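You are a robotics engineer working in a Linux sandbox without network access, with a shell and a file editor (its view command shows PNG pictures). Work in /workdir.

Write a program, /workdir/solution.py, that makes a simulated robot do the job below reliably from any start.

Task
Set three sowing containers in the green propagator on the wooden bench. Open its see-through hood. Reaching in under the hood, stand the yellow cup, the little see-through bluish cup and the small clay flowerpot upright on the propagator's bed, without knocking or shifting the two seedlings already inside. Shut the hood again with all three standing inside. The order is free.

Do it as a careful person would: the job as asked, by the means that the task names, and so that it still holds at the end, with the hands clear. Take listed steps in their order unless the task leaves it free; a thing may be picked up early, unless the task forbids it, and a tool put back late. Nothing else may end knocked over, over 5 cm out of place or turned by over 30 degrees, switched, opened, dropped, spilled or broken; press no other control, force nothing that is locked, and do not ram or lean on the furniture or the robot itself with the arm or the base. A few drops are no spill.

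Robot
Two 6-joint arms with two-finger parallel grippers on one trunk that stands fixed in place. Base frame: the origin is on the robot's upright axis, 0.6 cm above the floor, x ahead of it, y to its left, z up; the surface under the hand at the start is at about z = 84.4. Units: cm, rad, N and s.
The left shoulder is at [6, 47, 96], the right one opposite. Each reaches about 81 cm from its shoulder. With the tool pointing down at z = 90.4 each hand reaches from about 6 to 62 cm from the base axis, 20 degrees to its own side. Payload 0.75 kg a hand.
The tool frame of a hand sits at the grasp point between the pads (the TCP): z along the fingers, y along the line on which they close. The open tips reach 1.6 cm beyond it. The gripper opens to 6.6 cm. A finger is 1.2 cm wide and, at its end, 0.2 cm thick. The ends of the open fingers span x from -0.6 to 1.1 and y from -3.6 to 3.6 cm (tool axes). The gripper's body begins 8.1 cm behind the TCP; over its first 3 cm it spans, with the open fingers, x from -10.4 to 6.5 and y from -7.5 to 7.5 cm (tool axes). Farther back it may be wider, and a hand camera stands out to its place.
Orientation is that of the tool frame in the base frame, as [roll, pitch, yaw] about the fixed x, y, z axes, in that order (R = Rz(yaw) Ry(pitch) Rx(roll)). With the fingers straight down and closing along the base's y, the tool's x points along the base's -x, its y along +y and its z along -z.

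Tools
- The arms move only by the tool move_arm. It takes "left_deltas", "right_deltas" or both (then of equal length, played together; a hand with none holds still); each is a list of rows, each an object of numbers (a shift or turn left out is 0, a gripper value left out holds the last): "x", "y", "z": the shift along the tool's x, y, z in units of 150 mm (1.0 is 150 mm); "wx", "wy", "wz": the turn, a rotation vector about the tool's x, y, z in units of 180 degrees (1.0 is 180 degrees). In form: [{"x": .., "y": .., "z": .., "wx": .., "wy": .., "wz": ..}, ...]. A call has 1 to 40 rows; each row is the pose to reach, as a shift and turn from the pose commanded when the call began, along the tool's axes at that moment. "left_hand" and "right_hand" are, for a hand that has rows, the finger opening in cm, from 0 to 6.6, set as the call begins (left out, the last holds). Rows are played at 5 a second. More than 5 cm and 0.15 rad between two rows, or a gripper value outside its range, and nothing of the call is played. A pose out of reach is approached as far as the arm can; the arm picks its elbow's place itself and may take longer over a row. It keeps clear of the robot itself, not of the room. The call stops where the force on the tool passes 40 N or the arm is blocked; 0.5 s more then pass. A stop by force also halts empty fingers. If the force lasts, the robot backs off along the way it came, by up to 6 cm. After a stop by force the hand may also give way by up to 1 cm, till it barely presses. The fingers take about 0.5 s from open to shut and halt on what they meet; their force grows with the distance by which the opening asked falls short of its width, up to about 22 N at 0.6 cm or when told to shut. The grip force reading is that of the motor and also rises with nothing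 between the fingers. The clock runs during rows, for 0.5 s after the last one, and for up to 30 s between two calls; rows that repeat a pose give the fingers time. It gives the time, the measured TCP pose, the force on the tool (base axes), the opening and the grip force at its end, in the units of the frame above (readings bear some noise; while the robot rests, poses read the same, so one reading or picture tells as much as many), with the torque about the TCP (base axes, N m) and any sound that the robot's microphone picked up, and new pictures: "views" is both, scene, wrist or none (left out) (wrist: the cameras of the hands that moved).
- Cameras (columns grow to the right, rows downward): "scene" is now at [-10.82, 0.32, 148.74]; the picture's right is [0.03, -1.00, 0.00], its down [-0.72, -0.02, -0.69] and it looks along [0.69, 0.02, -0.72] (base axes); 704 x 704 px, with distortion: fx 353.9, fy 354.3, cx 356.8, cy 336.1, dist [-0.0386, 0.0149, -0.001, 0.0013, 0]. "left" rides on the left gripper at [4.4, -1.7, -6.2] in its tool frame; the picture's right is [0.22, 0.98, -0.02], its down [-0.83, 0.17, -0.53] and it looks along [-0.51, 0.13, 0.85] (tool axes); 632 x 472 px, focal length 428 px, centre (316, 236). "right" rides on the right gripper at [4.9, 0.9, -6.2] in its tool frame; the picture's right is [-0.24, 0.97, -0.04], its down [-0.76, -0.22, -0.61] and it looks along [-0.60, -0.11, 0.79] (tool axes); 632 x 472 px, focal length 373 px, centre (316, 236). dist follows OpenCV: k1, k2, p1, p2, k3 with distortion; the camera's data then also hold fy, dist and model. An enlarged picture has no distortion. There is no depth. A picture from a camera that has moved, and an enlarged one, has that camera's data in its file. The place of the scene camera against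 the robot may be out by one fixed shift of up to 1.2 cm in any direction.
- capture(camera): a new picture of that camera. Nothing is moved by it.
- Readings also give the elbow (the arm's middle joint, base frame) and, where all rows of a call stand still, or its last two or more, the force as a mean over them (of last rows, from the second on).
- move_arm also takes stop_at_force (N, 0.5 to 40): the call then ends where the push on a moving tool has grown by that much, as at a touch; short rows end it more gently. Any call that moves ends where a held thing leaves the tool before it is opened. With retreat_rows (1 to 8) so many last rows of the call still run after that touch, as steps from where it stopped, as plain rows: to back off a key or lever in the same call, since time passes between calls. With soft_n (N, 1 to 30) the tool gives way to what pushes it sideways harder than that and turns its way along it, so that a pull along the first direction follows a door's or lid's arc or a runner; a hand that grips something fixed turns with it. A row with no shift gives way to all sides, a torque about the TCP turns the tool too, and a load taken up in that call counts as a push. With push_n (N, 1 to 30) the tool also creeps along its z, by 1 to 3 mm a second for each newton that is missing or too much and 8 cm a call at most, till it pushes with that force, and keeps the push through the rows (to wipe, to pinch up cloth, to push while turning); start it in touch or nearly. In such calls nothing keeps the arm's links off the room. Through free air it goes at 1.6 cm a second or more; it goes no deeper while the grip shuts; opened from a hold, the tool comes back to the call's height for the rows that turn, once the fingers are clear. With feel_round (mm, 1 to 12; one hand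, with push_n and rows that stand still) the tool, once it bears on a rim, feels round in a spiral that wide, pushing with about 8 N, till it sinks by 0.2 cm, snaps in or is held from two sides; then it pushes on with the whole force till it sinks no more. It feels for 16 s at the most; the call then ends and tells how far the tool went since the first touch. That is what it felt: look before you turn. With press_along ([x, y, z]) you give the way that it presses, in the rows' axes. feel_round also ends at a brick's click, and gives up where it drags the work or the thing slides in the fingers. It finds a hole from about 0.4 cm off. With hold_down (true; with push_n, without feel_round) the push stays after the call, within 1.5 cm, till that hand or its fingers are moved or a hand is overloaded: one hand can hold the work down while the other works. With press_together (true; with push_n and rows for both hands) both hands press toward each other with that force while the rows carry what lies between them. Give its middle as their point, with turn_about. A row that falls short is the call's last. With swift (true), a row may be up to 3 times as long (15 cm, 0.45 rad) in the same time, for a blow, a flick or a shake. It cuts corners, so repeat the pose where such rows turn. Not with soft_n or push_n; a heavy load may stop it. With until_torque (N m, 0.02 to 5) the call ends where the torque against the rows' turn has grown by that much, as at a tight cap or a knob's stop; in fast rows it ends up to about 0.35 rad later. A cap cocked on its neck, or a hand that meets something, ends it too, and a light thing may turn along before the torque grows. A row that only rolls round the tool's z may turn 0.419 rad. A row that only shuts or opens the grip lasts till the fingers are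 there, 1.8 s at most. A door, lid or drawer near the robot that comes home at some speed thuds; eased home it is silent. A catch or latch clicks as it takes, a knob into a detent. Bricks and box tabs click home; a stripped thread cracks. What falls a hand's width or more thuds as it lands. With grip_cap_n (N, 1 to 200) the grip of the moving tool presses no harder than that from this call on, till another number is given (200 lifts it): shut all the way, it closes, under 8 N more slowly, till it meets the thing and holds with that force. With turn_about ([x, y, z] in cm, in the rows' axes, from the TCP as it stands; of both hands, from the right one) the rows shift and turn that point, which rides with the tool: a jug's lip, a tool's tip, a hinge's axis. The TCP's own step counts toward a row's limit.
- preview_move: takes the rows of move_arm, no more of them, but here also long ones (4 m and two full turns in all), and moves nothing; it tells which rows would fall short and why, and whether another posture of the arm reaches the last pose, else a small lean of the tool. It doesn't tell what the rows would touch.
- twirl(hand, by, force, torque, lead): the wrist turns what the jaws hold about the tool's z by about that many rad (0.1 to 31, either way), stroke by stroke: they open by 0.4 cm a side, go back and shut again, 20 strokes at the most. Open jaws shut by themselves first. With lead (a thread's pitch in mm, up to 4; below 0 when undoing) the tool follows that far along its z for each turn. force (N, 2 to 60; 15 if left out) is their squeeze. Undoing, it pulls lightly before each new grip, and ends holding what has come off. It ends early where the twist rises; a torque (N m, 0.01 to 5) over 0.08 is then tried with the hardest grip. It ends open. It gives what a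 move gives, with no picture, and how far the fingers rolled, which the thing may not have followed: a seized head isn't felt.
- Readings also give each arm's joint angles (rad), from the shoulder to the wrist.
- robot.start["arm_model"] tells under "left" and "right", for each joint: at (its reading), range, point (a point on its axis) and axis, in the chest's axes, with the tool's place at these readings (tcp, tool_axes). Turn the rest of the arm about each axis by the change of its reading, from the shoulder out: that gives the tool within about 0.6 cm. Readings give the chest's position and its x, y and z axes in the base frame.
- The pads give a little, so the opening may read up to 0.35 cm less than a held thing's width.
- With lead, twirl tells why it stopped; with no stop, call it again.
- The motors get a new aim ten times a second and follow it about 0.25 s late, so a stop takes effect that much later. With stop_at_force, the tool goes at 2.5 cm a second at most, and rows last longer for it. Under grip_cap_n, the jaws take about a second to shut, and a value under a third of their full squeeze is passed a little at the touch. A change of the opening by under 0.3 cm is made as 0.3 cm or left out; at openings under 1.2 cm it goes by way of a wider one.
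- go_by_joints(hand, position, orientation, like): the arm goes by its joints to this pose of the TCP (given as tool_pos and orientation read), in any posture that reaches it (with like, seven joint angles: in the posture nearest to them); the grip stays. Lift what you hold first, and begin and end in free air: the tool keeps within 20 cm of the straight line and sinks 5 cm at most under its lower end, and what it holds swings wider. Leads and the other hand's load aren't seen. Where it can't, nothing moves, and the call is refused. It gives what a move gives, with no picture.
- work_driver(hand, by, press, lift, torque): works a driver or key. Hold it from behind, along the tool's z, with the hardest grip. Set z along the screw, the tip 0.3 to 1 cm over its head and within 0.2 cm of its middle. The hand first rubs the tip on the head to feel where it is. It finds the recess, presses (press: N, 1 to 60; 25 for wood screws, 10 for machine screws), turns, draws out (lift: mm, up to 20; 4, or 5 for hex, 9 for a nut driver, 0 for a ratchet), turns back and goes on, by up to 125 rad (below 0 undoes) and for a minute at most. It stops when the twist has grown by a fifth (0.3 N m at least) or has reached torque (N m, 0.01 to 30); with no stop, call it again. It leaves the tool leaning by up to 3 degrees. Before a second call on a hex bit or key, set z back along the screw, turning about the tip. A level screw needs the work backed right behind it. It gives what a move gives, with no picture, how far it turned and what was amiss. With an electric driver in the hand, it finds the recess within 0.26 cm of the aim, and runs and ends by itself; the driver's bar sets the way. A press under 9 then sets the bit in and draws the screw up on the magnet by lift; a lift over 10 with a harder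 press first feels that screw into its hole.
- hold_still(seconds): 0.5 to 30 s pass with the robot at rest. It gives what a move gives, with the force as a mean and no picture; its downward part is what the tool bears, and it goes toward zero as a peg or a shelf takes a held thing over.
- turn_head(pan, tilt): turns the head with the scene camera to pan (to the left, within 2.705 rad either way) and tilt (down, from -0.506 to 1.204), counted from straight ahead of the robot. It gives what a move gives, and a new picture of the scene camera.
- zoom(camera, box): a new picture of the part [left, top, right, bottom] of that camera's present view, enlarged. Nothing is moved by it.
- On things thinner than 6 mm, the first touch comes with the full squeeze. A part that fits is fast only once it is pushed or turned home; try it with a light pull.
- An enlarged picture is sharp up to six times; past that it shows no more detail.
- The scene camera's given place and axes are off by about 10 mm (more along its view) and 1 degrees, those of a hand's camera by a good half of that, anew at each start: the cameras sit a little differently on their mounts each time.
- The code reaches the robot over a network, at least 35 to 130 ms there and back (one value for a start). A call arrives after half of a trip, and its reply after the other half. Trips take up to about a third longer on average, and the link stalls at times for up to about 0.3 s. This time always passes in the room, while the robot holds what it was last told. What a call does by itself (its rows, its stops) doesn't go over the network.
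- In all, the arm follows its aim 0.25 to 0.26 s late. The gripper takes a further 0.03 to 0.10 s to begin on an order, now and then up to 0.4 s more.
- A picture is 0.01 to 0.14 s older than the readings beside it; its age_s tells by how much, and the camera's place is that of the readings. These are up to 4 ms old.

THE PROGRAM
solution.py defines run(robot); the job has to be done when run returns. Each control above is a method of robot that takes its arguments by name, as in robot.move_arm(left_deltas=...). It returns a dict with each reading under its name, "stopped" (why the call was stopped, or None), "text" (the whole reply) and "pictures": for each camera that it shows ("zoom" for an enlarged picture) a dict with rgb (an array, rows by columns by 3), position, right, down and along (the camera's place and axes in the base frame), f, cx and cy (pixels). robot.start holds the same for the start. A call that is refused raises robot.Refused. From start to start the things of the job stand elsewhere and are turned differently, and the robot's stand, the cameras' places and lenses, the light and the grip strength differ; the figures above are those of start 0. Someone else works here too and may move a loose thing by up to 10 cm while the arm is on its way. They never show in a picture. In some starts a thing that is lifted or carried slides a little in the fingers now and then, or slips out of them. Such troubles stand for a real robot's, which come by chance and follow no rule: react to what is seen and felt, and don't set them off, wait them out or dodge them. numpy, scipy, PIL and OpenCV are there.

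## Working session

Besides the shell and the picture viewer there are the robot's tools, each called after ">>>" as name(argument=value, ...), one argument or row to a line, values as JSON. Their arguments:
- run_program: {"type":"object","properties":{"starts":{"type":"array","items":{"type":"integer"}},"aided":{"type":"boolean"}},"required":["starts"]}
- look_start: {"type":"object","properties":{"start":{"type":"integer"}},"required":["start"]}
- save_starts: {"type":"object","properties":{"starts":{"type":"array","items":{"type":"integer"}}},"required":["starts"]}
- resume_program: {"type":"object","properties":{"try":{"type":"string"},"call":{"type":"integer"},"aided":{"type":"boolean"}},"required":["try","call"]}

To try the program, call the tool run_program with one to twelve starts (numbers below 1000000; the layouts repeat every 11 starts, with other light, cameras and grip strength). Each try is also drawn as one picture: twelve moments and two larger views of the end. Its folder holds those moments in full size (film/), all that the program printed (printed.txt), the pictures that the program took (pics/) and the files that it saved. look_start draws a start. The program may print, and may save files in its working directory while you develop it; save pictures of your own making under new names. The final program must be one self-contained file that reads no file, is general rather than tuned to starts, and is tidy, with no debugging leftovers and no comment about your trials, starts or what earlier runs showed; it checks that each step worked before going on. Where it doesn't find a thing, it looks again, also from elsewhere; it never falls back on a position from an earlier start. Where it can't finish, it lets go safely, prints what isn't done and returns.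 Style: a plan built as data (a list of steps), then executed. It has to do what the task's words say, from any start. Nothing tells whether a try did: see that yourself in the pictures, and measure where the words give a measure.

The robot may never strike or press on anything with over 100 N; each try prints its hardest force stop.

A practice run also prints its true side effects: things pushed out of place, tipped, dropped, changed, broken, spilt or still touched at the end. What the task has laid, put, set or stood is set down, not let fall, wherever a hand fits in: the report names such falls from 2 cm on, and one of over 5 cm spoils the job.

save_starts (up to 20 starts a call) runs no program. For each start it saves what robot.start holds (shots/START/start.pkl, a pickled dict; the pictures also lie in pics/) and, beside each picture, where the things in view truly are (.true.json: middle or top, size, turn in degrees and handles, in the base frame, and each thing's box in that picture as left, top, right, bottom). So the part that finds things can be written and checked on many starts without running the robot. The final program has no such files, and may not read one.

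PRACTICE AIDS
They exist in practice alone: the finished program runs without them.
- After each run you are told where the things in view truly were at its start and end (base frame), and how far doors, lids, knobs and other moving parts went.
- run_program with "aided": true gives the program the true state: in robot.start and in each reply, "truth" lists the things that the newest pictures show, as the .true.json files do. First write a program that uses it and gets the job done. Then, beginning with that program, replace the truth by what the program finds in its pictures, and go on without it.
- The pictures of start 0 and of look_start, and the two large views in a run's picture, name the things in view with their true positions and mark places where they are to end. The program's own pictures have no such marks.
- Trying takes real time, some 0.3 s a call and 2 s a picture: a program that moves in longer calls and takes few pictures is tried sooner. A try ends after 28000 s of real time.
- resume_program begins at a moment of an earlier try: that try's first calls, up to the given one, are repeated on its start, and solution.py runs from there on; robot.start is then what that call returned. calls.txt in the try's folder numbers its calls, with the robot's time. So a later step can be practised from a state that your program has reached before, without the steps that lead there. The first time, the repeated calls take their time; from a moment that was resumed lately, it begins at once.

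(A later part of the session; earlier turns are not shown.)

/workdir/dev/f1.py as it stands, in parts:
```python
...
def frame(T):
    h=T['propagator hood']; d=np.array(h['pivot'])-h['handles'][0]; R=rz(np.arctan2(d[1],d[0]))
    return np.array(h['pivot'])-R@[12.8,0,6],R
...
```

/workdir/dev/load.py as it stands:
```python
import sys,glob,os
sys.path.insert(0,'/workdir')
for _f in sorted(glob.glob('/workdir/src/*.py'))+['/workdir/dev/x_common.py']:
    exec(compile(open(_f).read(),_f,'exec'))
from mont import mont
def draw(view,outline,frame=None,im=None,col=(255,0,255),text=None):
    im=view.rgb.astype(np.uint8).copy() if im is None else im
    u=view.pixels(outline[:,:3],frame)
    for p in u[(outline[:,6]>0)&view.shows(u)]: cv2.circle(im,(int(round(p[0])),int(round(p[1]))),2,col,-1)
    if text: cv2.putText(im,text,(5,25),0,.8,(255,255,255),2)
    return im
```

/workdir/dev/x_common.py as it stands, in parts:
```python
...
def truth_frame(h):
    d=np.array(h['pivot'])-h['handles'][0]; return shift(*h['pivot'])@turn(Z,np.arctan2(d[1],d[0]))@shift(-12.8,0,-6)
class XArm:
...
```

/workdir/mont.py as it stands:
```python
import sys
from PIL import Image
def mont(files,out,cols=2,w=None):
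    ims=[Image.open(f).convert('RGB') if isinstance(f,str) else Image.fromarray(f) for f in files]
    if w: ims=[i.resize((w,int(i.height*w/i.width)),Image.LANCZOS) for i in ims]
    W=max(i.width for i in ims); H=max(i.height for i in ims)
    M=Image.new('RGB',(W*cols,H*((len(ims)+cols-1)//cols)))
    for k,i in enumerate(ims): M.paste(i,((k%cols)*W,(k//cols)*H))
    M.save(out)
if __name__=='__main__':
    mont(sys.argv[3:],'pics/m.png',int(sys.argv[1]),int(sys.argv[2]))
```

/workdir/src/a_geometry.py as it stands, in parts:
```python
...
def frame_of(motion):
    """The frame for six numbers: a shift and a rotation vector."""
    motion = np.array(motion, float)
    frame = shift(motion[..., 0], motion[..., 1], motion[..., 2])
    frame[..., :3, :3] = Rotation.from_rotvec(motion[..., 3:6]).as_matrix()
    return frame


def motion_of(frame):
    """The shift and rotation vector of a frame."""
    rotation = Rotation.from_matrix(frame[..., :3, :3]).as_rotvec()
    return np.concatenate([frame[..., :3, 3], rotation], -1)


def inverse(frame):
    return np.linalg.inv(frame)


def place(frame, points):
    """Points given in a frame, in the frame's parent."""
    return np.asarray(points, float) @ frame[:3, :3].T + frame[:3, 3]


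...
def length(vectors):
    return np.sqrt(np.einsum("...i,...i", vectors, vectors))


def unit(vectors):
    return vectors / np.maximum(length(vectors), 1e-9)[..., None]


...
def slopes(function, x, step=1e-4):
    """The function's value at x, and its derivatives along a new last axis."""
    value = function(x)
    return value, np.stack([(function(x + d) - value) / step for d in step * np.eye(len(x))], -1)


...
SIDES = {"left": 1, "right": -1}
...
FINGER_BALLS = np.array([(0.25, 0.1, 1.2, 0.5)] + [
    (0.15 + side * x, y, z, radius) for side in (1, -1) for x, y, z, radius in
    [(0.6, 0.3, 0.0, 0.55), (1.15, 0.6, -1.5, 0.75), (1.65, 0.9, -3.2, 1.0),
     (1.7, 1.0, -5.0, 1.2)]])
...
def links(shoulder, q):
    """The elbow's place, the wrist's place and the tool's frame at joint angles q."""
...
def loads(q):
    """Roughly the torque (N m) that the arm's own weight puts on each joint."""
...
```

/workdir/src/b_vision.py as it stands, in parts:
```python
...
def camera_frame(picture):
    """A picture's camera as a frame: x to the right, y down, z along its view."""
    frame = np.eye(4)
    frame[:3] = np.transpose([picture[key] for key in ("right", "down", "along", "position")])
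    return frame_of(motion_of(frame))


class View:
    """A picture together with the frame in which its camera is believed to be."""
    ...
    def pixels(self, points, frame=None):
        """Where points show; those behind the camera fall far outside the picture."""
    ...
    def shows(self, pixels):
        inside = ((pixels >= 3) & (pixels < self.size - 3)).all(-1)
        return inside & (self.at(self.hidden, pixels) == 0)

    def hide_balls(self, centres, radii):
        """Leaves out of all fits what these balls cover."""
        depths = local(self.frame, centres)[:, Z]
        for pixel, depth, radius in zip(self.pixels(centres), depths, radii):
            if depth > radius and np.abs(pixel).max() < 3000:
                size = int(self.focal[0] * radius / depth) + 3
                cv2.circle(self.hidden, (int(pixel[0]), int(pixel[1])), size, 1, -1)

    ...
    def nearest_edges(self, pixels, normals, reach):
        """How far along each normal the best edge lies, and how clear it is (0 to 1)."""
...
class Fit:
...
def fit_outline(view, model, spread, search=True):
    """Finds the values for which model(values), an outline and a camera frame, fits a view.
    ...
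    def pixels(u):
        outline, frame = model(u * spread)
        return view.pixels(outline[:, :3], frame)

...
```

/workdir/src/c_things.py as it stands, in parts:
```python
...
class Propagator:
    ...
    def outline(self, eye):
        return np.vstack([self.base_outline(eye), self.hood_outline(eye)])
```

View /workdir/pics/m.png

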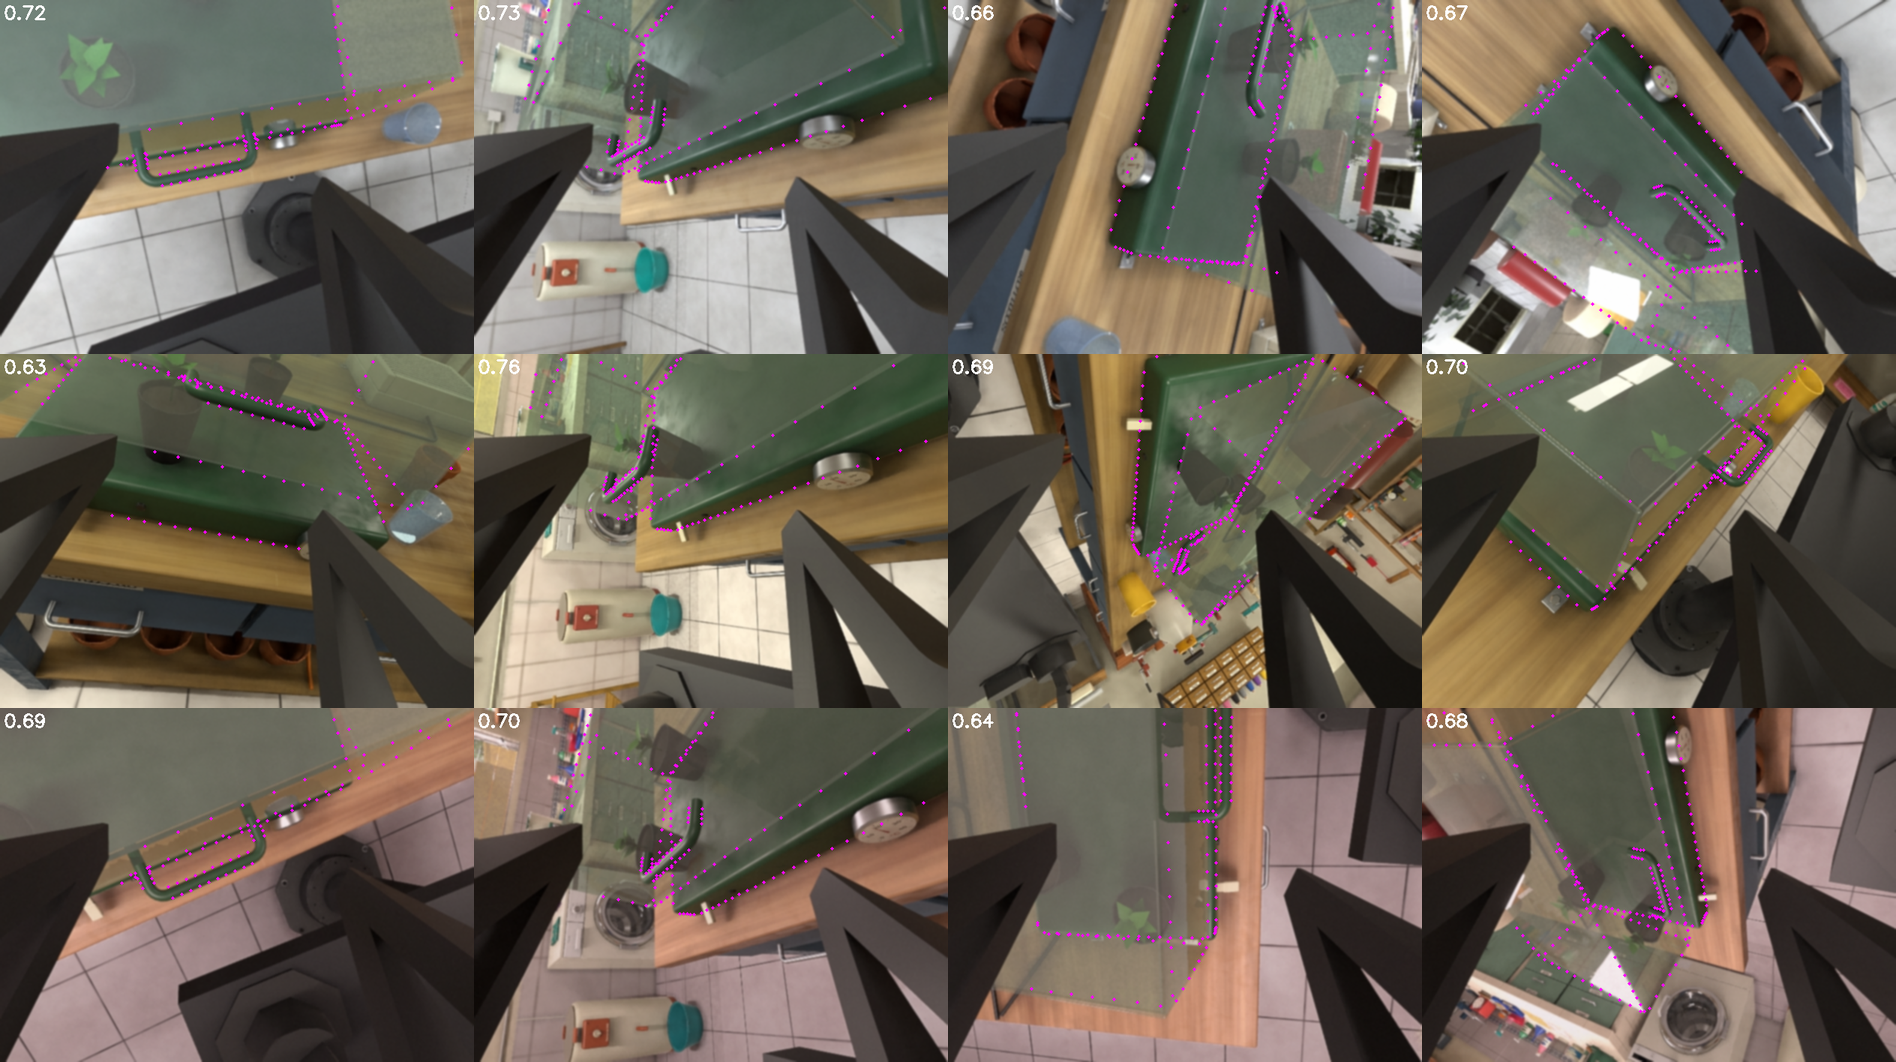

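```bash
cd /workdir && cat > dev/f3.py <<'E'
import load as L
from load import *
names=['bx','by','br','hf','hb','hw','hl','ht','hx','hz','hh','hr']
p0=np.array([13.1,21,.9,-12.55,12.55,20.4,5.25,20,-15.9,12,5,.55])
def setp(p):
    L.BASE_HALF=p[:2].copy(); L.BASE_ROUNDING=p[2]; L.HOOD_LOW=np.array([p[3],-p[5],p[6]]); L.HOOD_HIGH=np.array([p[4],p[5],p[7]]); L.HANDLE=np.array([p[8],0,p[9]]); L.HANDLE_HALF=p[10]; L.HANDLE_RADIUS=p[11]
DD={s:pickle.load(open(f'dev/cal{s}.pkl','rb')) for s in (6,8,9)}
p=p0.copy()
for it,reach in enumerate((5,4,3,2,2)):
    H=np.eye(12)*10; g=(p0-p)*10
    for s,D in DD.items():
        R=pickle.load(open(f'runs/005_start{s}/out.pkl','rb')); h=D['T']['propagator hood']; P=Propagator(truth_frame(h),np.radians(h['now']))
        for o,r in zip(D['obs'],R['obs']):
            v=View(r['pic'],o['true']); f=FINGER_BALLS+[0,3.3,0,0]; f=np.vstack([f,f*[1,-1,1,1]]); v.hide_balls(place(o['true']@inverse(D['mount']),f[:,:3]),f[:,3]*1.3)
            setp(p); O=P.outline(v.eye); fit=fit_outline(v,lambda x:(O,v.frame@frame_of(x)),[.7]*3+[.05]*3,False); o['true']=v.frame=v.frame@frame_of(fit.values); o['fit']=(fit.support,fit.visible,fit.information)
            def px(x): setp(p+x[6:]); return v.pixels(P.outline(v.eye)[:,:3],v.frame@frame_of(x[:6]))
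            here,J=slopes(px,np.zeros(18),1e-6); n=unit(v.pixels(O[:,:3]+.01*O[:,3:6])-here)[:,::-1]*[1,-1]; m=(O[:,6]>0)&v.shows(here)
            off,cl=v.nearest_edges(here[m],n[m],reach); A=np.einsum('ni,nik->nk',n[m],J[m]); w=cl/(1+(off/(.4*reach))**2)
            HH=A.T@(A*w[:,None])+np.diag([2]*3+[400]*3+[0]*12); gg=A.T@(w*off); K=HH[6:,:6]@np.linalg.inv(HH[:6,:6])
            H+=HH[6:,6:]-K@HH[:6,6:]; g+=gg[6:]-K@gg[:6]
    p=p+1.3*np.linalg.solve(H,g); print(dict(zip(names,p.round(2).tolist())))
for s,D in DD.items(): pickle.dump(D,open(f'dev/cal{s}.pkl','wb'))
E
python3 dev/f3.py | tail -2
cat > dev/f4.py <<'E'
from load import *
sh=np.array([6,47,96.01])
def sk(v): return np.array([[0,-v[2],v[1]],[v[2],0,-v[0]],[-v[1],v[0],0]])
def feats(o,D):
    q=o['q']; T=o['read']; R=T[:3,:3]; I=np.eye(3); O=0*I
    T0=links(sh,q)[2]
    J=slopes(lambda q:np.r_[links(sh,q)[2][:3,3],motion_of(links(sh,q)[2]@inverse(T0))[3:]],q)[1]
    F={}
    F['bp']=np.vstack([I,O]); F['br']=np.vstack([O,I])*.05; F['tp']=np.vstack([R,O]); F['tr']=np.vstack([O,R])*.05
    F['jo']=J*.03; F['jr']=J*np.r_[0,0,0,1,1,1][:,None]*.03; F['fl']=(J*loads(q))[:,1:]*.01; F['bl']=J*np.sign(o['qc']-o['q0'])*.01; F['sg']=(J*np.tanh(loads(q)*20))[:,1:]*.01
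    F['jg']=J*(q-[0,-.3,1.6,0,0,0])*.02
    F['dq']=J*(q-o['qc'])
    p=(T[:3,3]-[35,40,110])/30
    F['lp']=np.hstack([F['bp']*k for k in p]); F['lr']=np.hstack([F['br']*k for k in p])
    F['js']=np.hstack([J*np.sin(q),J*np.cos(q)])*.02
    F['qr']=np.hstack([F['br']*k for k in np.r_[np.sin(q),np.cos(q)]])*.3
    F['qp']=np.hstack([F['bp']*k for k in np.r_[np.sin(q),np.cos(q)]])*.3
    return F
for keys in ('bp tp br tr','bp tp tr jo','bp tp tr jo fl','tp tr jo fl','bp tp br tr jo fl','bp tp tr jo jr fl','bp tp tr jo fl jg','bp tp tr jo fl sg','bp tp tr jo fl bl','bp tp tr jo fl dq','bp tp tr jo fl js','bp tp br tr lp lr','bp tp br tr qr qp','bp tp br tr jo jr fl sg bl jg'):
  line=[]
  for s in (6,8,9):
    D=pickle.load(open(f'dev/cal{s}.pkl','rb')); A=[];b=[];W=[]
    for o in D['obs']:
        E=o['true']@inverse(D['mount']); e=np.r_[E[:3,3]-o['read'][:3,3],motion_of(E@inverse(o['read']))[3:]]
        Rc=o['true'][:3,:3]; G=np.block([[Rc,-sk(E[:3,3]-o['true'][:3,3])@Rc],[0*Rc,Rc]])
        C=G@np.linalg.inv(o['fit'][2]+np.eye(6)*1e-3)@G.T*4
        if np.sqrt(np.trace(C[:3,:3]))>.4: continue
        F=feats(o,D); A.append(np.hstack([F[k] for k in keys.split()])); b.append(e); W.append(np.linalg.inv(C+np.diag([.1**2]*3+[.003**2]*3)))
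    A,b,W=map(np.array,(A,b,W)); w=np.ones(len(b))
    for it in range(5):
        Hs=np.einsum('nik,nij,njl,n->nkl',A,W,A,w,optimize=True); gs=np.einsum('nik,nij,nj,n->nk',A,W,b,w); H=Hs.sum(0)+np.eye(A.shape[2]); x=np.linalg.solve(H,gs.sum(0))
        r=b-A@x; m=np.einsum('ni,nij,nj->n',r,W,r); w=1/(1+(m/(4*np.median(m)))**2)
    r=np.array([b[i]-A[i]@np.linalg.solve(H-Hs[i],gs.sum(0)-gs[i]) for i in range(len(b))])
    line.append('%d: %.2fcm %.2fdeg'%(len(b),np.median(length(r[:,:3])),np.degrees(np.median(length(r[:,3:])))))
    if keys in sys.argv[1:]: print(x)
  print('%-35s'%keys,line)
E
python3 dev/f4.py
```

```text
{'bx': 12.96, 'by': 21.02, 'br': 0.59, 'hf': -12.58, 'hb': 12.34, 'hw': 20.52, 'hl': 5.25, 'ht': 20.16, 'hx': -15.8, 'hz': 12.09, 'hh': 5.05, 'hr': 0.46}
{'bx': 12.97, 'by': 21.05, 'br': 0.58, 'hf': -12.59, 'hb': 12.34, 'hw': 20.54, 'hl': 5.26, 'ht': 20.19, 'hx': -15.82, 'hz': 12.11, 'hh': 5.05, 'hr': 0.46}
bp tp br tr                         ['39: 0.40cm 1.11deg', '39: 0.73cm 1.67deg', '39: 0.91cm 3.07deg']
bp tp tr jo                         ['39: 0.18cm 0.40deg', '39: 0.17cm 0.21deg', '39: 0.18cm 0.36deg']
bp tp tr jo fl                      ['39: 0.16cm 0.25deg', '39: 0.16cm 0.23deg', '39: 0.18cm 0.27deg']
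tp tr jo fl                         ['39: 0.20cm 0.30deg', '39: 0.37cm 0.55deg', '39: 0.49cm 0.57deg']
bp tp br tr jo fl                   ['39: 0.14cm 0.22deg', '39: 0.15cm 0.20deg', '39: 0.16cm 0.29deg']
bp tp tr jo jr fl                   ['39: 0.13cm 0.27deg', '39: 0.14cm 0.15deg', '39: 0.17cm 0.29deg']
bp tp tr jo fl jg                   ['39: 0.15cm 0.28deg', '39: 0.16cm 0.23deg', '39: 0.18cm 0.28deg']
bp tp tr jo fl sg                   ['39: 0.17cm 0.26deg', '39: 0.17cm 0.25deg', '39: 0.17cm 0.29deg']
bp tp tr jo fl bl                   ['39: 0.15cm 0.25deg', '39: 0.17cm 0.22deg', '39: 0.18cm 0.29deg']
bp tp tr jo fl dq                   ['39: 0.15cm 0.24deg', '39: 0.16cm 0.25deg', '39: 0.19cm 0.29deg']
bp tp tr jo fl js                   ['39: 0.15cm 0.28deg', '39: 0.15cm 0.22deg', '39: 0.17cm 0.29deg']
bp tp br tr lp lr                   ['39: 0.34cm 0.99deg', '39: 0.57cm 1.30deg', '39: 0.50cm 1.82deg']
bp tp br tr qr qp                   ['39: 0.17cm 0.32deg', '39: 0.31cm 0.48deg', '39: 0.33cm 0.76deg']
bp tp br tr jo jr fl sg bl jg       ['39: 0.14cm 0.20deg', '39: 0.14cm 0.18deg', '39: 0.16cm 0.27deg']
```

```bash
cd /workdir && python3 dev/f4.py "bp tp br tr jo fl" | grep -A0 '^\['
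```

```text
[-0.35  0.25 -0.08  0.7   0.14 -0.7  -0.04  0.14  0.03  0.05 -0.01 -0.6   0.04 -0.22 -0.02 -0.47 -0.49 -0.38 -0.02  0.    0.37  0.13  0.34]
[ 0.35  0.45 -0.04  0.13  0.06 -0.15 -0.06  0.08  0.01  0.23 -0.29 -0.88  0.34  0.01 -0.16 -1.5   0.79 -0.51 -0.02 -0.   -0.36 -0.67 -0.21]
[ 0.85 -0.16  0.17  0.29  0.07 -0.04  0.06 -0.07 -0.05 -0.09 -0.01 -0.01 -0.18  0.22  0.07  0.64  1.81 -0.   -0.07 -0.05 -0.13 -0.46  0.03]
```

```bash
cd /workdir
cat > dev/f5.py <<'E'
from load import *
import PIL.Image
im=np.full((600,1800,3),255,np.uint8)
for k,s in enumerate((6,8,9)):
    D=pickle.load(open(f'dev/cal{s}.pkl','rb')); lg=D['log']
    qc=np.array([l[0] for l in lg]); q=np.array([l[1] for l in lg]); d=(qc[1:]-q[:-1]); qc=qc[1:]; q=q[1:]; Ld=loads(q); e=np.degrees(q-qc)
    for j in range(6):
        m=abs(d[:,j])>.1; sg=np.sign(d[m,j]); A=np.c_[Ld[m,j],sg,sg*abs(Ld[m,j]),sg*0+1]; x=np.linalg.lstsq(A,e[m,j],rcond=None)[0]
        print(s,j,x,'rms %.2f of %.2f'%((e[m,j]-A@x).std(),e[m,j].std()),'load',Ld[:,j].min().round(2),Ld[:,j].max().round(2))
        for l,ee,g in zip(Ld[m,j],e[m,j],sg): cv2.circle(im,(int(300*j+150+l/[1,8,4,1,1,.15][j]*140+k*(j==0)*20),int(300-ee*100)),2+k,(255,0,0) if g>0 else (0,0,255),1)
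im[300]=0; im[:,150::300]=150; im[100::100,::4]=150
PIL.Image.fromarray(im).save('pics/m.png')
E
python3 dev/f5.py
```

```text
6 0 [ 0.   -0.18  0.   -0.03] rms 0.17 of 0.25 load 0.0 0.0
6 1 [ 0.15 -0.3  -0.11  0.16] rms 0.25 of 0.58 load -2.13 5.86
6 2 [ 0.22 -0.74  0.06 -0.39] rms 0.15 of 0.56 load 1.09 4.18
6 3 [ 0.45 -0.31  0.   -0.01] rms 0.19 of 0.38 load -0.56 0.62
6 4 [ 0.05 -0.24  0.1   0.04] rms 0.15 of 0.27 load -0.39 0.65
6 5 [ 0.73 -0.22  0.48  0.03] rms 0.23 of 0.31 load -0.1 0.08
8 0 [ 0.   -0.16  0.    0.04] rms 0.41 of 0.44 load -0.0 -0.0
8 1 [ 0.15 -0.38 -0.1   0.23] rms 0.10 of 0.54 load -1.49 7.57
8 2 [ 0.3  -0.05 -0.12 -0.7 ] rms 0.13 of 0.47 load 2.24 4.05
8 3 [ 0.5  -0.35  0.19 -0.03] rms 0.41 of 0.56 load -0.61 0.57
8 4 [ 0.41 -0.18 -0.27 -0.06] rms 0.28 of 0.41 load -0.59 0.61
8 5 [ 1.31 -0.21  0.38  0.08] rms 0.25 of 0.32 load -0.1 0.1
9 0 [ 0.   -0.24  0.    0.  ] rms 0.16 of 0.29 load 0.0 0.0
9 1 [ 0.2  -0.42 -0.11  0.14] rms 0.11 of 0.54 load -1.77 5.52
9 2 [ 0.39 -1.22  0.24 -0.94] rms 0.24 of 0.47 load 2.1 3.76
9 3 [ 0.66 -0.27  0.15 -0.05] rms 0.16 of 0.41 load -0.55 0.57
9 4 [ 0.27 -0.2   0.02 -0.01] rms 0.22 of 0.32 load -0.37 0.68
9 5 [ 0.4  -0.25  0.73  0.04] rms 0.25 of 0.34 load -0.1 0.11
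```

View /workdir/pics/m.png

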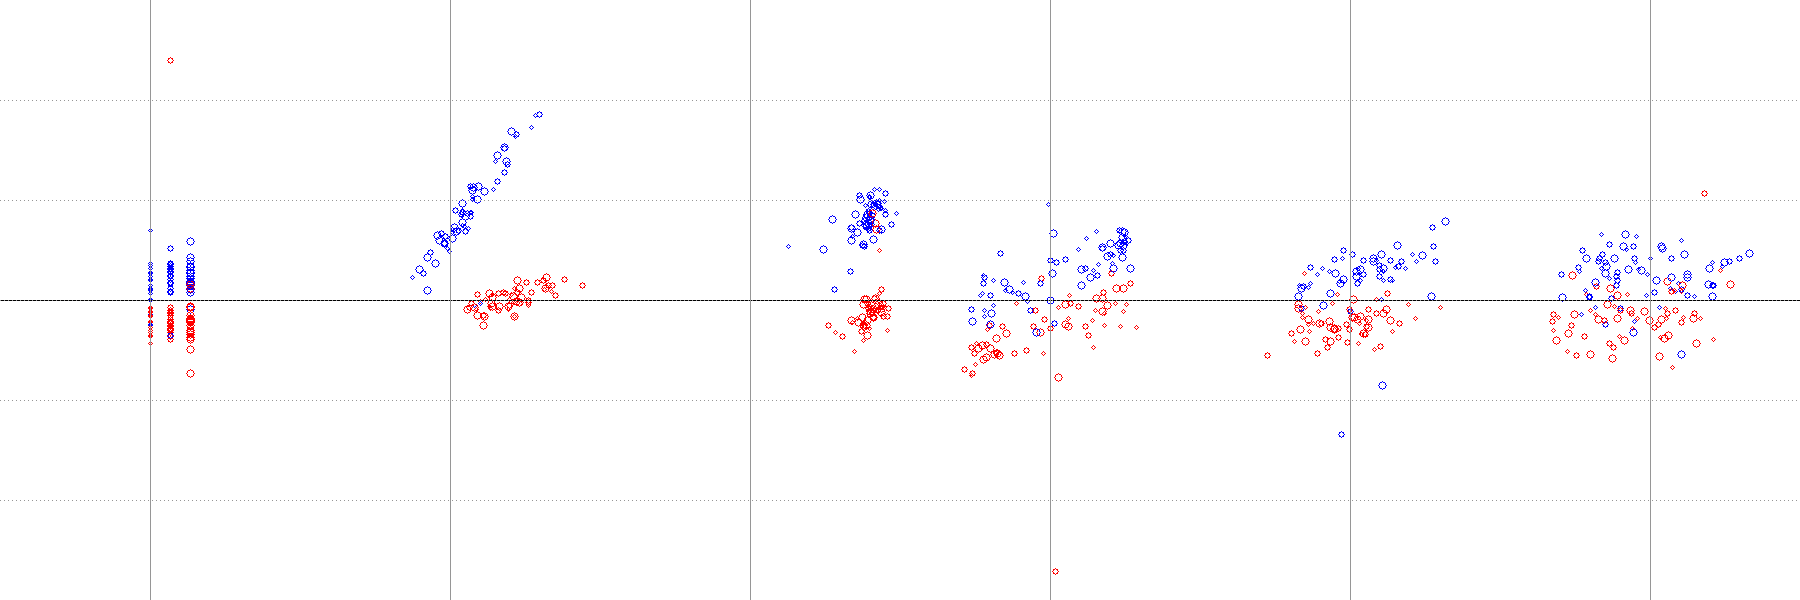

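>>> save_starts(
  starts=[20,21,22,23,24,25,26,27,28,29,30,31,32,33,34,35,36,37,38,39],
)

```text
shots/20: start.pkl, pics/000_scene.true.json, pics/000_right.true.json, pics/000_left.true.json
shots/21: start.pkl, pics/000_scene.true.json, pics/000_right.true.json, pics/000_left.true.json
shots/22: start.pkl, pics/000_scene.true.json, pics/000_right.true.json, pics/000_left.true.json
shots/23: start.pkl, pics/000_scene.true.json, pics/000_right.true.json, pics/000_left.true.json
shots/24: start.pkl, pics/000_scene.true.json, pics/000_right.true.json, pics/000_left.true.json
shots/25: start.pkl, pics/000_scene.true.json, pics/000_right.true.json, pics/000_left.true.json
shots/26: start.pkl, pics/000_scene.true.json, pics/000_right.true.json, pics/000_left.true.json
shots/27: start.pkl, pics/000_scene.true.json, pics/000_right.true.json, pics/000_left.true.json
shots/28: start.pkl, pics/000_scene.true.json, pics/000_right.true.json, pics/000_left.true.json
shots/29: start.pkl, pics/000_scene.true.json, pics/000_right.true.json, pics/000_left.true.json
shots/30: start.pkl, pics/000_scene.true.json, pics/000_right.true.json, pics/000_left.true.json
shots/31: start.pkl, pics/000_scene.true.json, pics/000_right.true.json, pics/000_left.true.json
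shots/32: start.pkl, pics/000_scene.true.json, pics/000_right.true.json, pics/000_left.true.json
shots/33: start.pkl, pics/000_scene.true.json, pics/000_right.true.json, pics/000_left.true.json
shots/34: start.pkl, pics/000_scene.true.json, pics/000_right.true.json, pics/000_left.true.json
shots/35: start.pkl, pics/000_scene.true.json, pics/000_right.true.json, pics/000_left.true.json
shots/36: start.pkl, pics/000_scene.true.json, pics/000_right.true.json, pics/000_left.true.json
shots/37: start.pkl, pics/000_scene.true.json, pics/000_right.true.json, pics/000_left.true.json
shots/38: start.pkl, pics/000_scene.true.json, pics/000_right.true.json, pics/000_left.true.json
shots/39: start.pkl, pics/000_scene.true.json, pics/000_right.true.json, pics/000_left.true.json
```

>>> save_starts(
  starts=[40,41,42,43,44,45,46,47,48,49,50,51,52,53,54,55,56,57,58,59],
)

```text
shots/40: start.pkl, pics/000_scene.true.json, pics/000_right.true.json, pics/000_left.true.json
shots/41: start.pkl, pics/000_scene.true.json, pics/000_right.true.json, pics/000_left.true.json
shots/42: start.pkl, pics/000_scene.true.json, pics/000_right.true.json, pics/000_left.true.json
shots/43: start.pkl, pics/000_scene.true.json, pics/000_right.true.json, pics/000_left.true.json
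shots/44: start.pkl, pics/000_scene.true.json, pics/000_right.true.json, pics/000_left.true.json
shots/45: start.pkl, pics/000_scene.true.json, pics/000_right.true.json, pics/000_left.true.json
shots/46: start.pkl, pics/000_scene.true.json, pics/000_right.true.json, pics/000_left.true.json
shots/47: start.pkl, pics/000_scene.true.json, pics/000_right.true.json, pics/000_left.true.json
shots/48: start.pkl, pics/000_scene.true.json, pics/000_right.true.json, pics/000_left.true.json
shots/49: start.pkl, pics/000_scene.true.json, pics/000_right.true.json, pics/000_left.true.json
shots/50: start.pkl, pics/000_scene.true.json, pics/000_right.true.json, pics/000_left.true.json
shots/51: start.pkl, pics/000_scene.true.json, pics/000_right.true.json, pics/000_left.true.json
shots/52: start.pkl, pics/000_scene.true.json, pics/000_right.true.json, pics/000_left.true.json
shots/53: start.pkl, pics/000_scene.true.json, pics/000_right.true.json, pics/000_left.true.json
shots/54: start.pkl, pics/000_scene.true.json, pics/000_right.true.json, pics/000_left.true.json
shots/55: start.pkl, pics/000_scene.true.json, pics/000_right.true.json, pics/000_left.true.json
shots/56: start.pkl, pics/000_scene.true.json, pics/000_right.true.json, pics/000_left.true.json
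shots/57: start.pkl, pics/000_scene.true.json, pics/000_right.true.json, pics/000_left.true.json
shots/58: start.pkl, pics/000_scene.true.json, pics/000_right.true.json, pics/000_left.true.json
shots/59: start.pkl, pics/000_scene.true.json, pics/000_right.true.json, pics/000_left.true.json
```

>>> save_starts(
  starts=[60,61,62,63,64,65,66,67,68,69,70,71,72,73,74,75,500076,700077,900078,999979],
)

```text
shots/60: start.pkl, pics/000_scene.true.json, pics/000_right.true.json, pics/000_left.true.json
shots/61: start.pkl, pics/000_scene.true.json, pics/000_right.true.json, pics/000_left.true.json
shots/62: start.pkl, pics/000_scene.true.json, pics/000_right.true.json, pics/000_left.true.json
shots/63: start.pkl, pics/000_scene.true.json, pics/000_right.true.json, pics/000_left.true.json
shots/64: start.pkl, pics/000_scene.true.json, pics/000_right.true.json, pics/000_left.true.json
shots/65: start.pkl, pics/000_scene.true.json, pics/000_right.true.json, pics/000_left.true.json
shots/66: start.pkl, pics/000_scene.true.json, pics/000_right.true.json, pics/000_left.true.json
shots/67: start.pkl, pics/000_scene.true.json, pics/000_right.true.json, pics/000_left.true.json
shots/68: start.pkl, pics/000_scene.true.json, pics/000_right.true.json, pics/000_left.true.json
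shots/69: start.pkl, pics/000_scene.true.json, pics/000_right.true.json, pics/000_left.true.json
shots/70: start.pkl, pics/000_scene.true.json, pics/000_right.true.json, pics/000_left.true.json
shots/71: start.pkl, pics/000_scene.true.json, pics/000_right.true.json, pics/000_left.true.json
shots/72: start.pkl, pics/000_scene.true.json, pics/000_right.true.json, pics/000_left.true.json
shots/73: start.pkl, pics/000_scene.true.json, pics/000_right.true.json, pics/000_left.true.json
shots/74: start.pkl, pics/000_scene.true.json, pics/000_right.true.json, pics/000_left.true.json
shots/75: start.pkl, pics/000_scene.true.json, pics/000_right.true.json, pics/000_left.true.json
shots/500076: start.pkl, pics/000_scene.true.json, pics/000_right.true.json, pics/000_left.true.json
shots/700077: start.pkl, pics/000_scene.true.json, pics/000_right.true.json, pics/000_left.true.json
shots/900078: start.pkl, pics/000_scene.true.json, pics/000_right.true.json, pics/000_left.true.json
shots/999979: start.pkl, pics/000_scene.true.json, pics/000_right.true.json, pics/000_left.true.json
```

```bash
cd /workdir
cat > dev/c1.py <<'E'
from load import *
import json
ims=[]; S=sorted(int(p.split('/')[1]) for p in glob.glob('shots/*')); stats={}
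piv=set()
for i in S:
    s=pickle.load(open(f'shots/{i}/start.pkl','rb')); T={t['name']:t for t in json.load(open(f'shots/{i}/pics/000_scene.true.json'))['things']}
    piv.add((i%11,*T['propagator hood']['pivot'],*T['yellow drinking cup']['centre']))
    p=s['pictures']['scene']; v=View(p,camera_frame(p)); F=truth_frame(T['propagator hood'])
    g=np.array([(x,y,0) for x in range(-15,15,2) for y in range(-65,-25,2)]); wood=np.median(v.at(v.tone,v.pixels(place(F,g))),0); stats.setdefault('wood',[]).append(wood)
    stats.setdefault('bed',[]).append(np.median(v.at(v.tone,v.pixels(place(F,[(x,y,5) for x in range(-10,10,2) for y in range(-18,0,2)]))),0)-wood)
    row=[]
    for n in ('dosing cup','yellow drinking cup','small clay flowerpot'):
        if n not in T: row.append(np.zeros((70,70,3),np.uint8)); continue
        l,t,r,b=T[n]['box']; cx,cy=(l+r)//2,(t+b)//2; h=int((b-t)*.7); row.append(cv2.resize(p['rgb'][cy-h:cy+h,cx-h:cx+h],(70,70)))
        k=(r-l)//4; stats.setdefault(n,[]).append(np.median(v.tone[cy-k:cy+2*k,cx-k:cx+k].reshape(-1,3),0)-wood)
    ims.append(np.hstack(row))
print(len(piv))
for n,a in stats.items(): a=np.array(a); print(n,np.nanmean(a,0),np.nanstd(a,0),np.nanmin(a,0),np.nanmax(a,0))
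mont(ims,'pics/m.png',8)
E
python3 dev/c1.py
```

```text
11
wood [3.62 0.34 0.38] [0.11 0.08 0.07] [3.2  0.17 0.28] [3.88 0.54 0.56]
bed [-0.17 -0.47 -0.29] [0.07 0.06 0.06] [-0.37 -0.64 -0.46] [-0.03 -0.33 -0.16]
dosing cup [ 0.   -0.41 -0.44] [0.04 0.06 0.07] [-0.1  -0.57 -0.62] [ 0.12 -0.27 -0.28]
yellow drinking cup [-0.15  0.    0.73] [0.07 0.08 0.21] [-0.37 -0.17  0.33] [-0.01  0.18  1.36]
small clay flowerpot [-0.43  0.45  0.15] [0.09 0.1  0.11] [-0.63  0.25 -0.15] [-0.27  0.67  0.5 ]
```

View /workdir/pics/m.png

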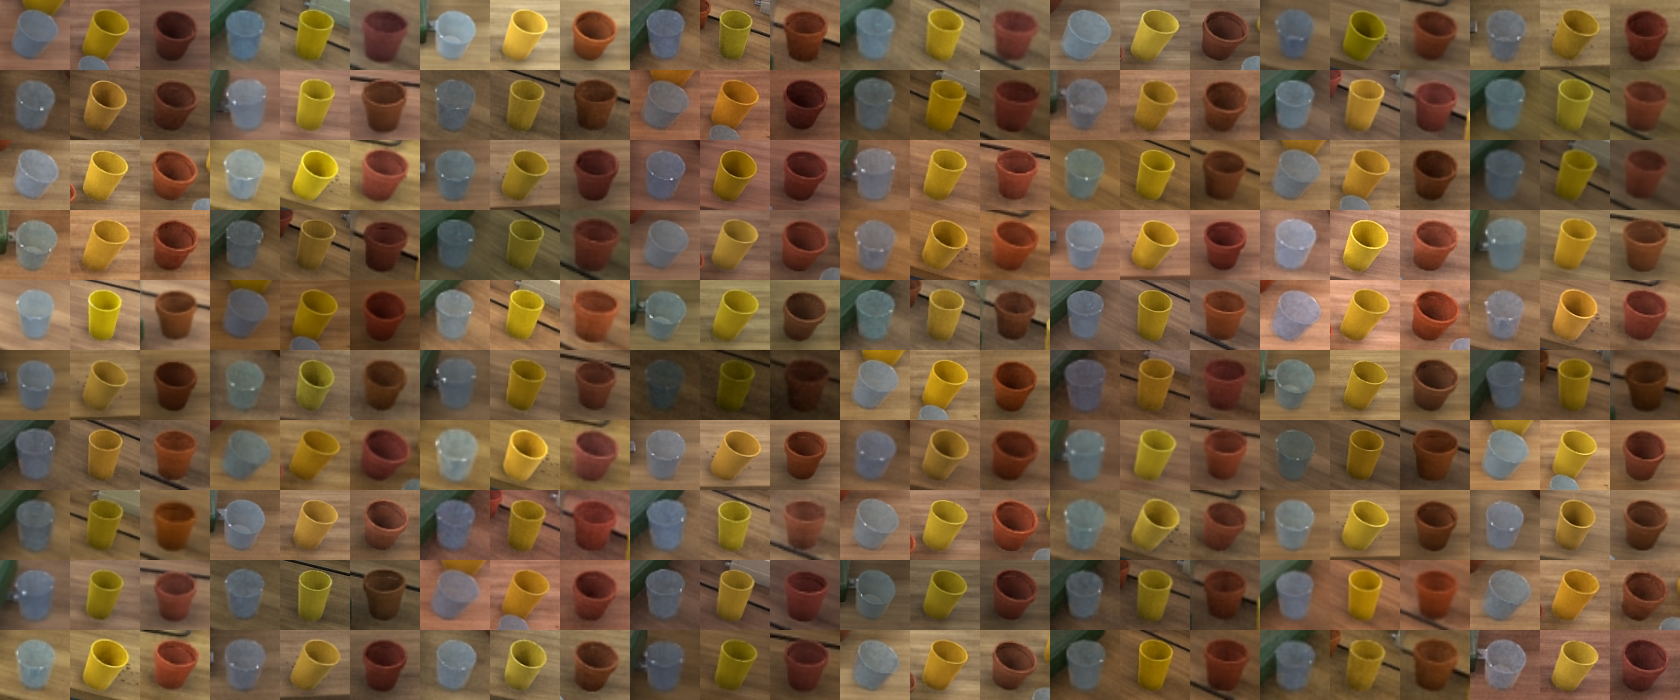

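```bash
cd /workdir && ls src dev
```

```text
dev:
c1.py
cal6.pkl
cal8.pkl
cal9.pkl
core0.py
e1.py
e2.py
e3.py
f1.py
f2.py
f3.py
f4.py
f5.py
load.py
v1.py
v2.py
x_common.py

src:
a_geometry.py
b_vision.py
c_things.py
```

```bash
cd /workdir && python3 - <<'E'
import sys; sys.path.insert(0,'dev')
from load import *
for s in (6,8,9):
    D=pickle.load(open(f'dev/cal{s}.pkl','rb'))
    e=np.array([np.r_[links(np.array([6,47,96.01]),o['q'])[2][:3,3]-o['read'][:3,3],np.degrees(motion_of(inverse(o['read'])@links(np.array([6,47,96.01]),o['q'])[2])[3:])] for o in D['obs']]); print(e.mean(0),e.std(0))
M=[]
for p in glob.glob('shots/*/start.pkl'):
    s=pickle.load(open(p,'rb'))
    class R: start=s
    for side in SIDES:
        m=XArm(R,side).mount; M.append(np.r_[m[:3,3],m[:3,2],m[:3,0],s['pictures'][side]['f'],'dist' in s['pictures'][side],s['pictures'][side]['rgb'].shape[:2],s['pictures']['scene']['f'],s['pictures']['scene']['rgb'].shape[:2],s['pictures']['scene'].get('dist',[0,0])[:2],s['pictures']['scene'].get('model')=='radial',s['chest position']])
M=np.array(M); print(M.min(0)); print(M.max(0)); print(M.mean(0))
E
```

```text
[ 0.01  0.    0.01 -0.    0.05  0.04] [0.02 0.02 0.02 0.06 0.04 0.06]
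[ 0.   -0.    0.01  0.01  0.05  0.06] [0.02 0.02 0.03 0.06 0.06 0.06]
[ 0.01 -0.    0.01 -0.    0.05  0.05] [0.02 0.02 0.02 0.05 0.06 0.06]
[  4.18  -2.02  -6.85  -0.65  -0.23   0.75  -0.35   0.93  -0.11 339.3    0.   472.   632.   268.8  704.   704.    -0.05  -0.03   1.    -0.03  -0.03  95.97]
[  5.7    2.16  -5.97  -0.5    0.23   0.85   0.37   0.99   0.1  429.4    0.   472.   632.   417.1  704.   704.     0.03   0.03   1.     0.02   0.02  96.02]
[  4.89   0.03  -6.48  -0.57   0.     0.8    0.     0.97  -0.   381.59   0.   472.   632.   330.6  704.   704.    -0.01   0.     1.     0.    -0.    96.  ]
```

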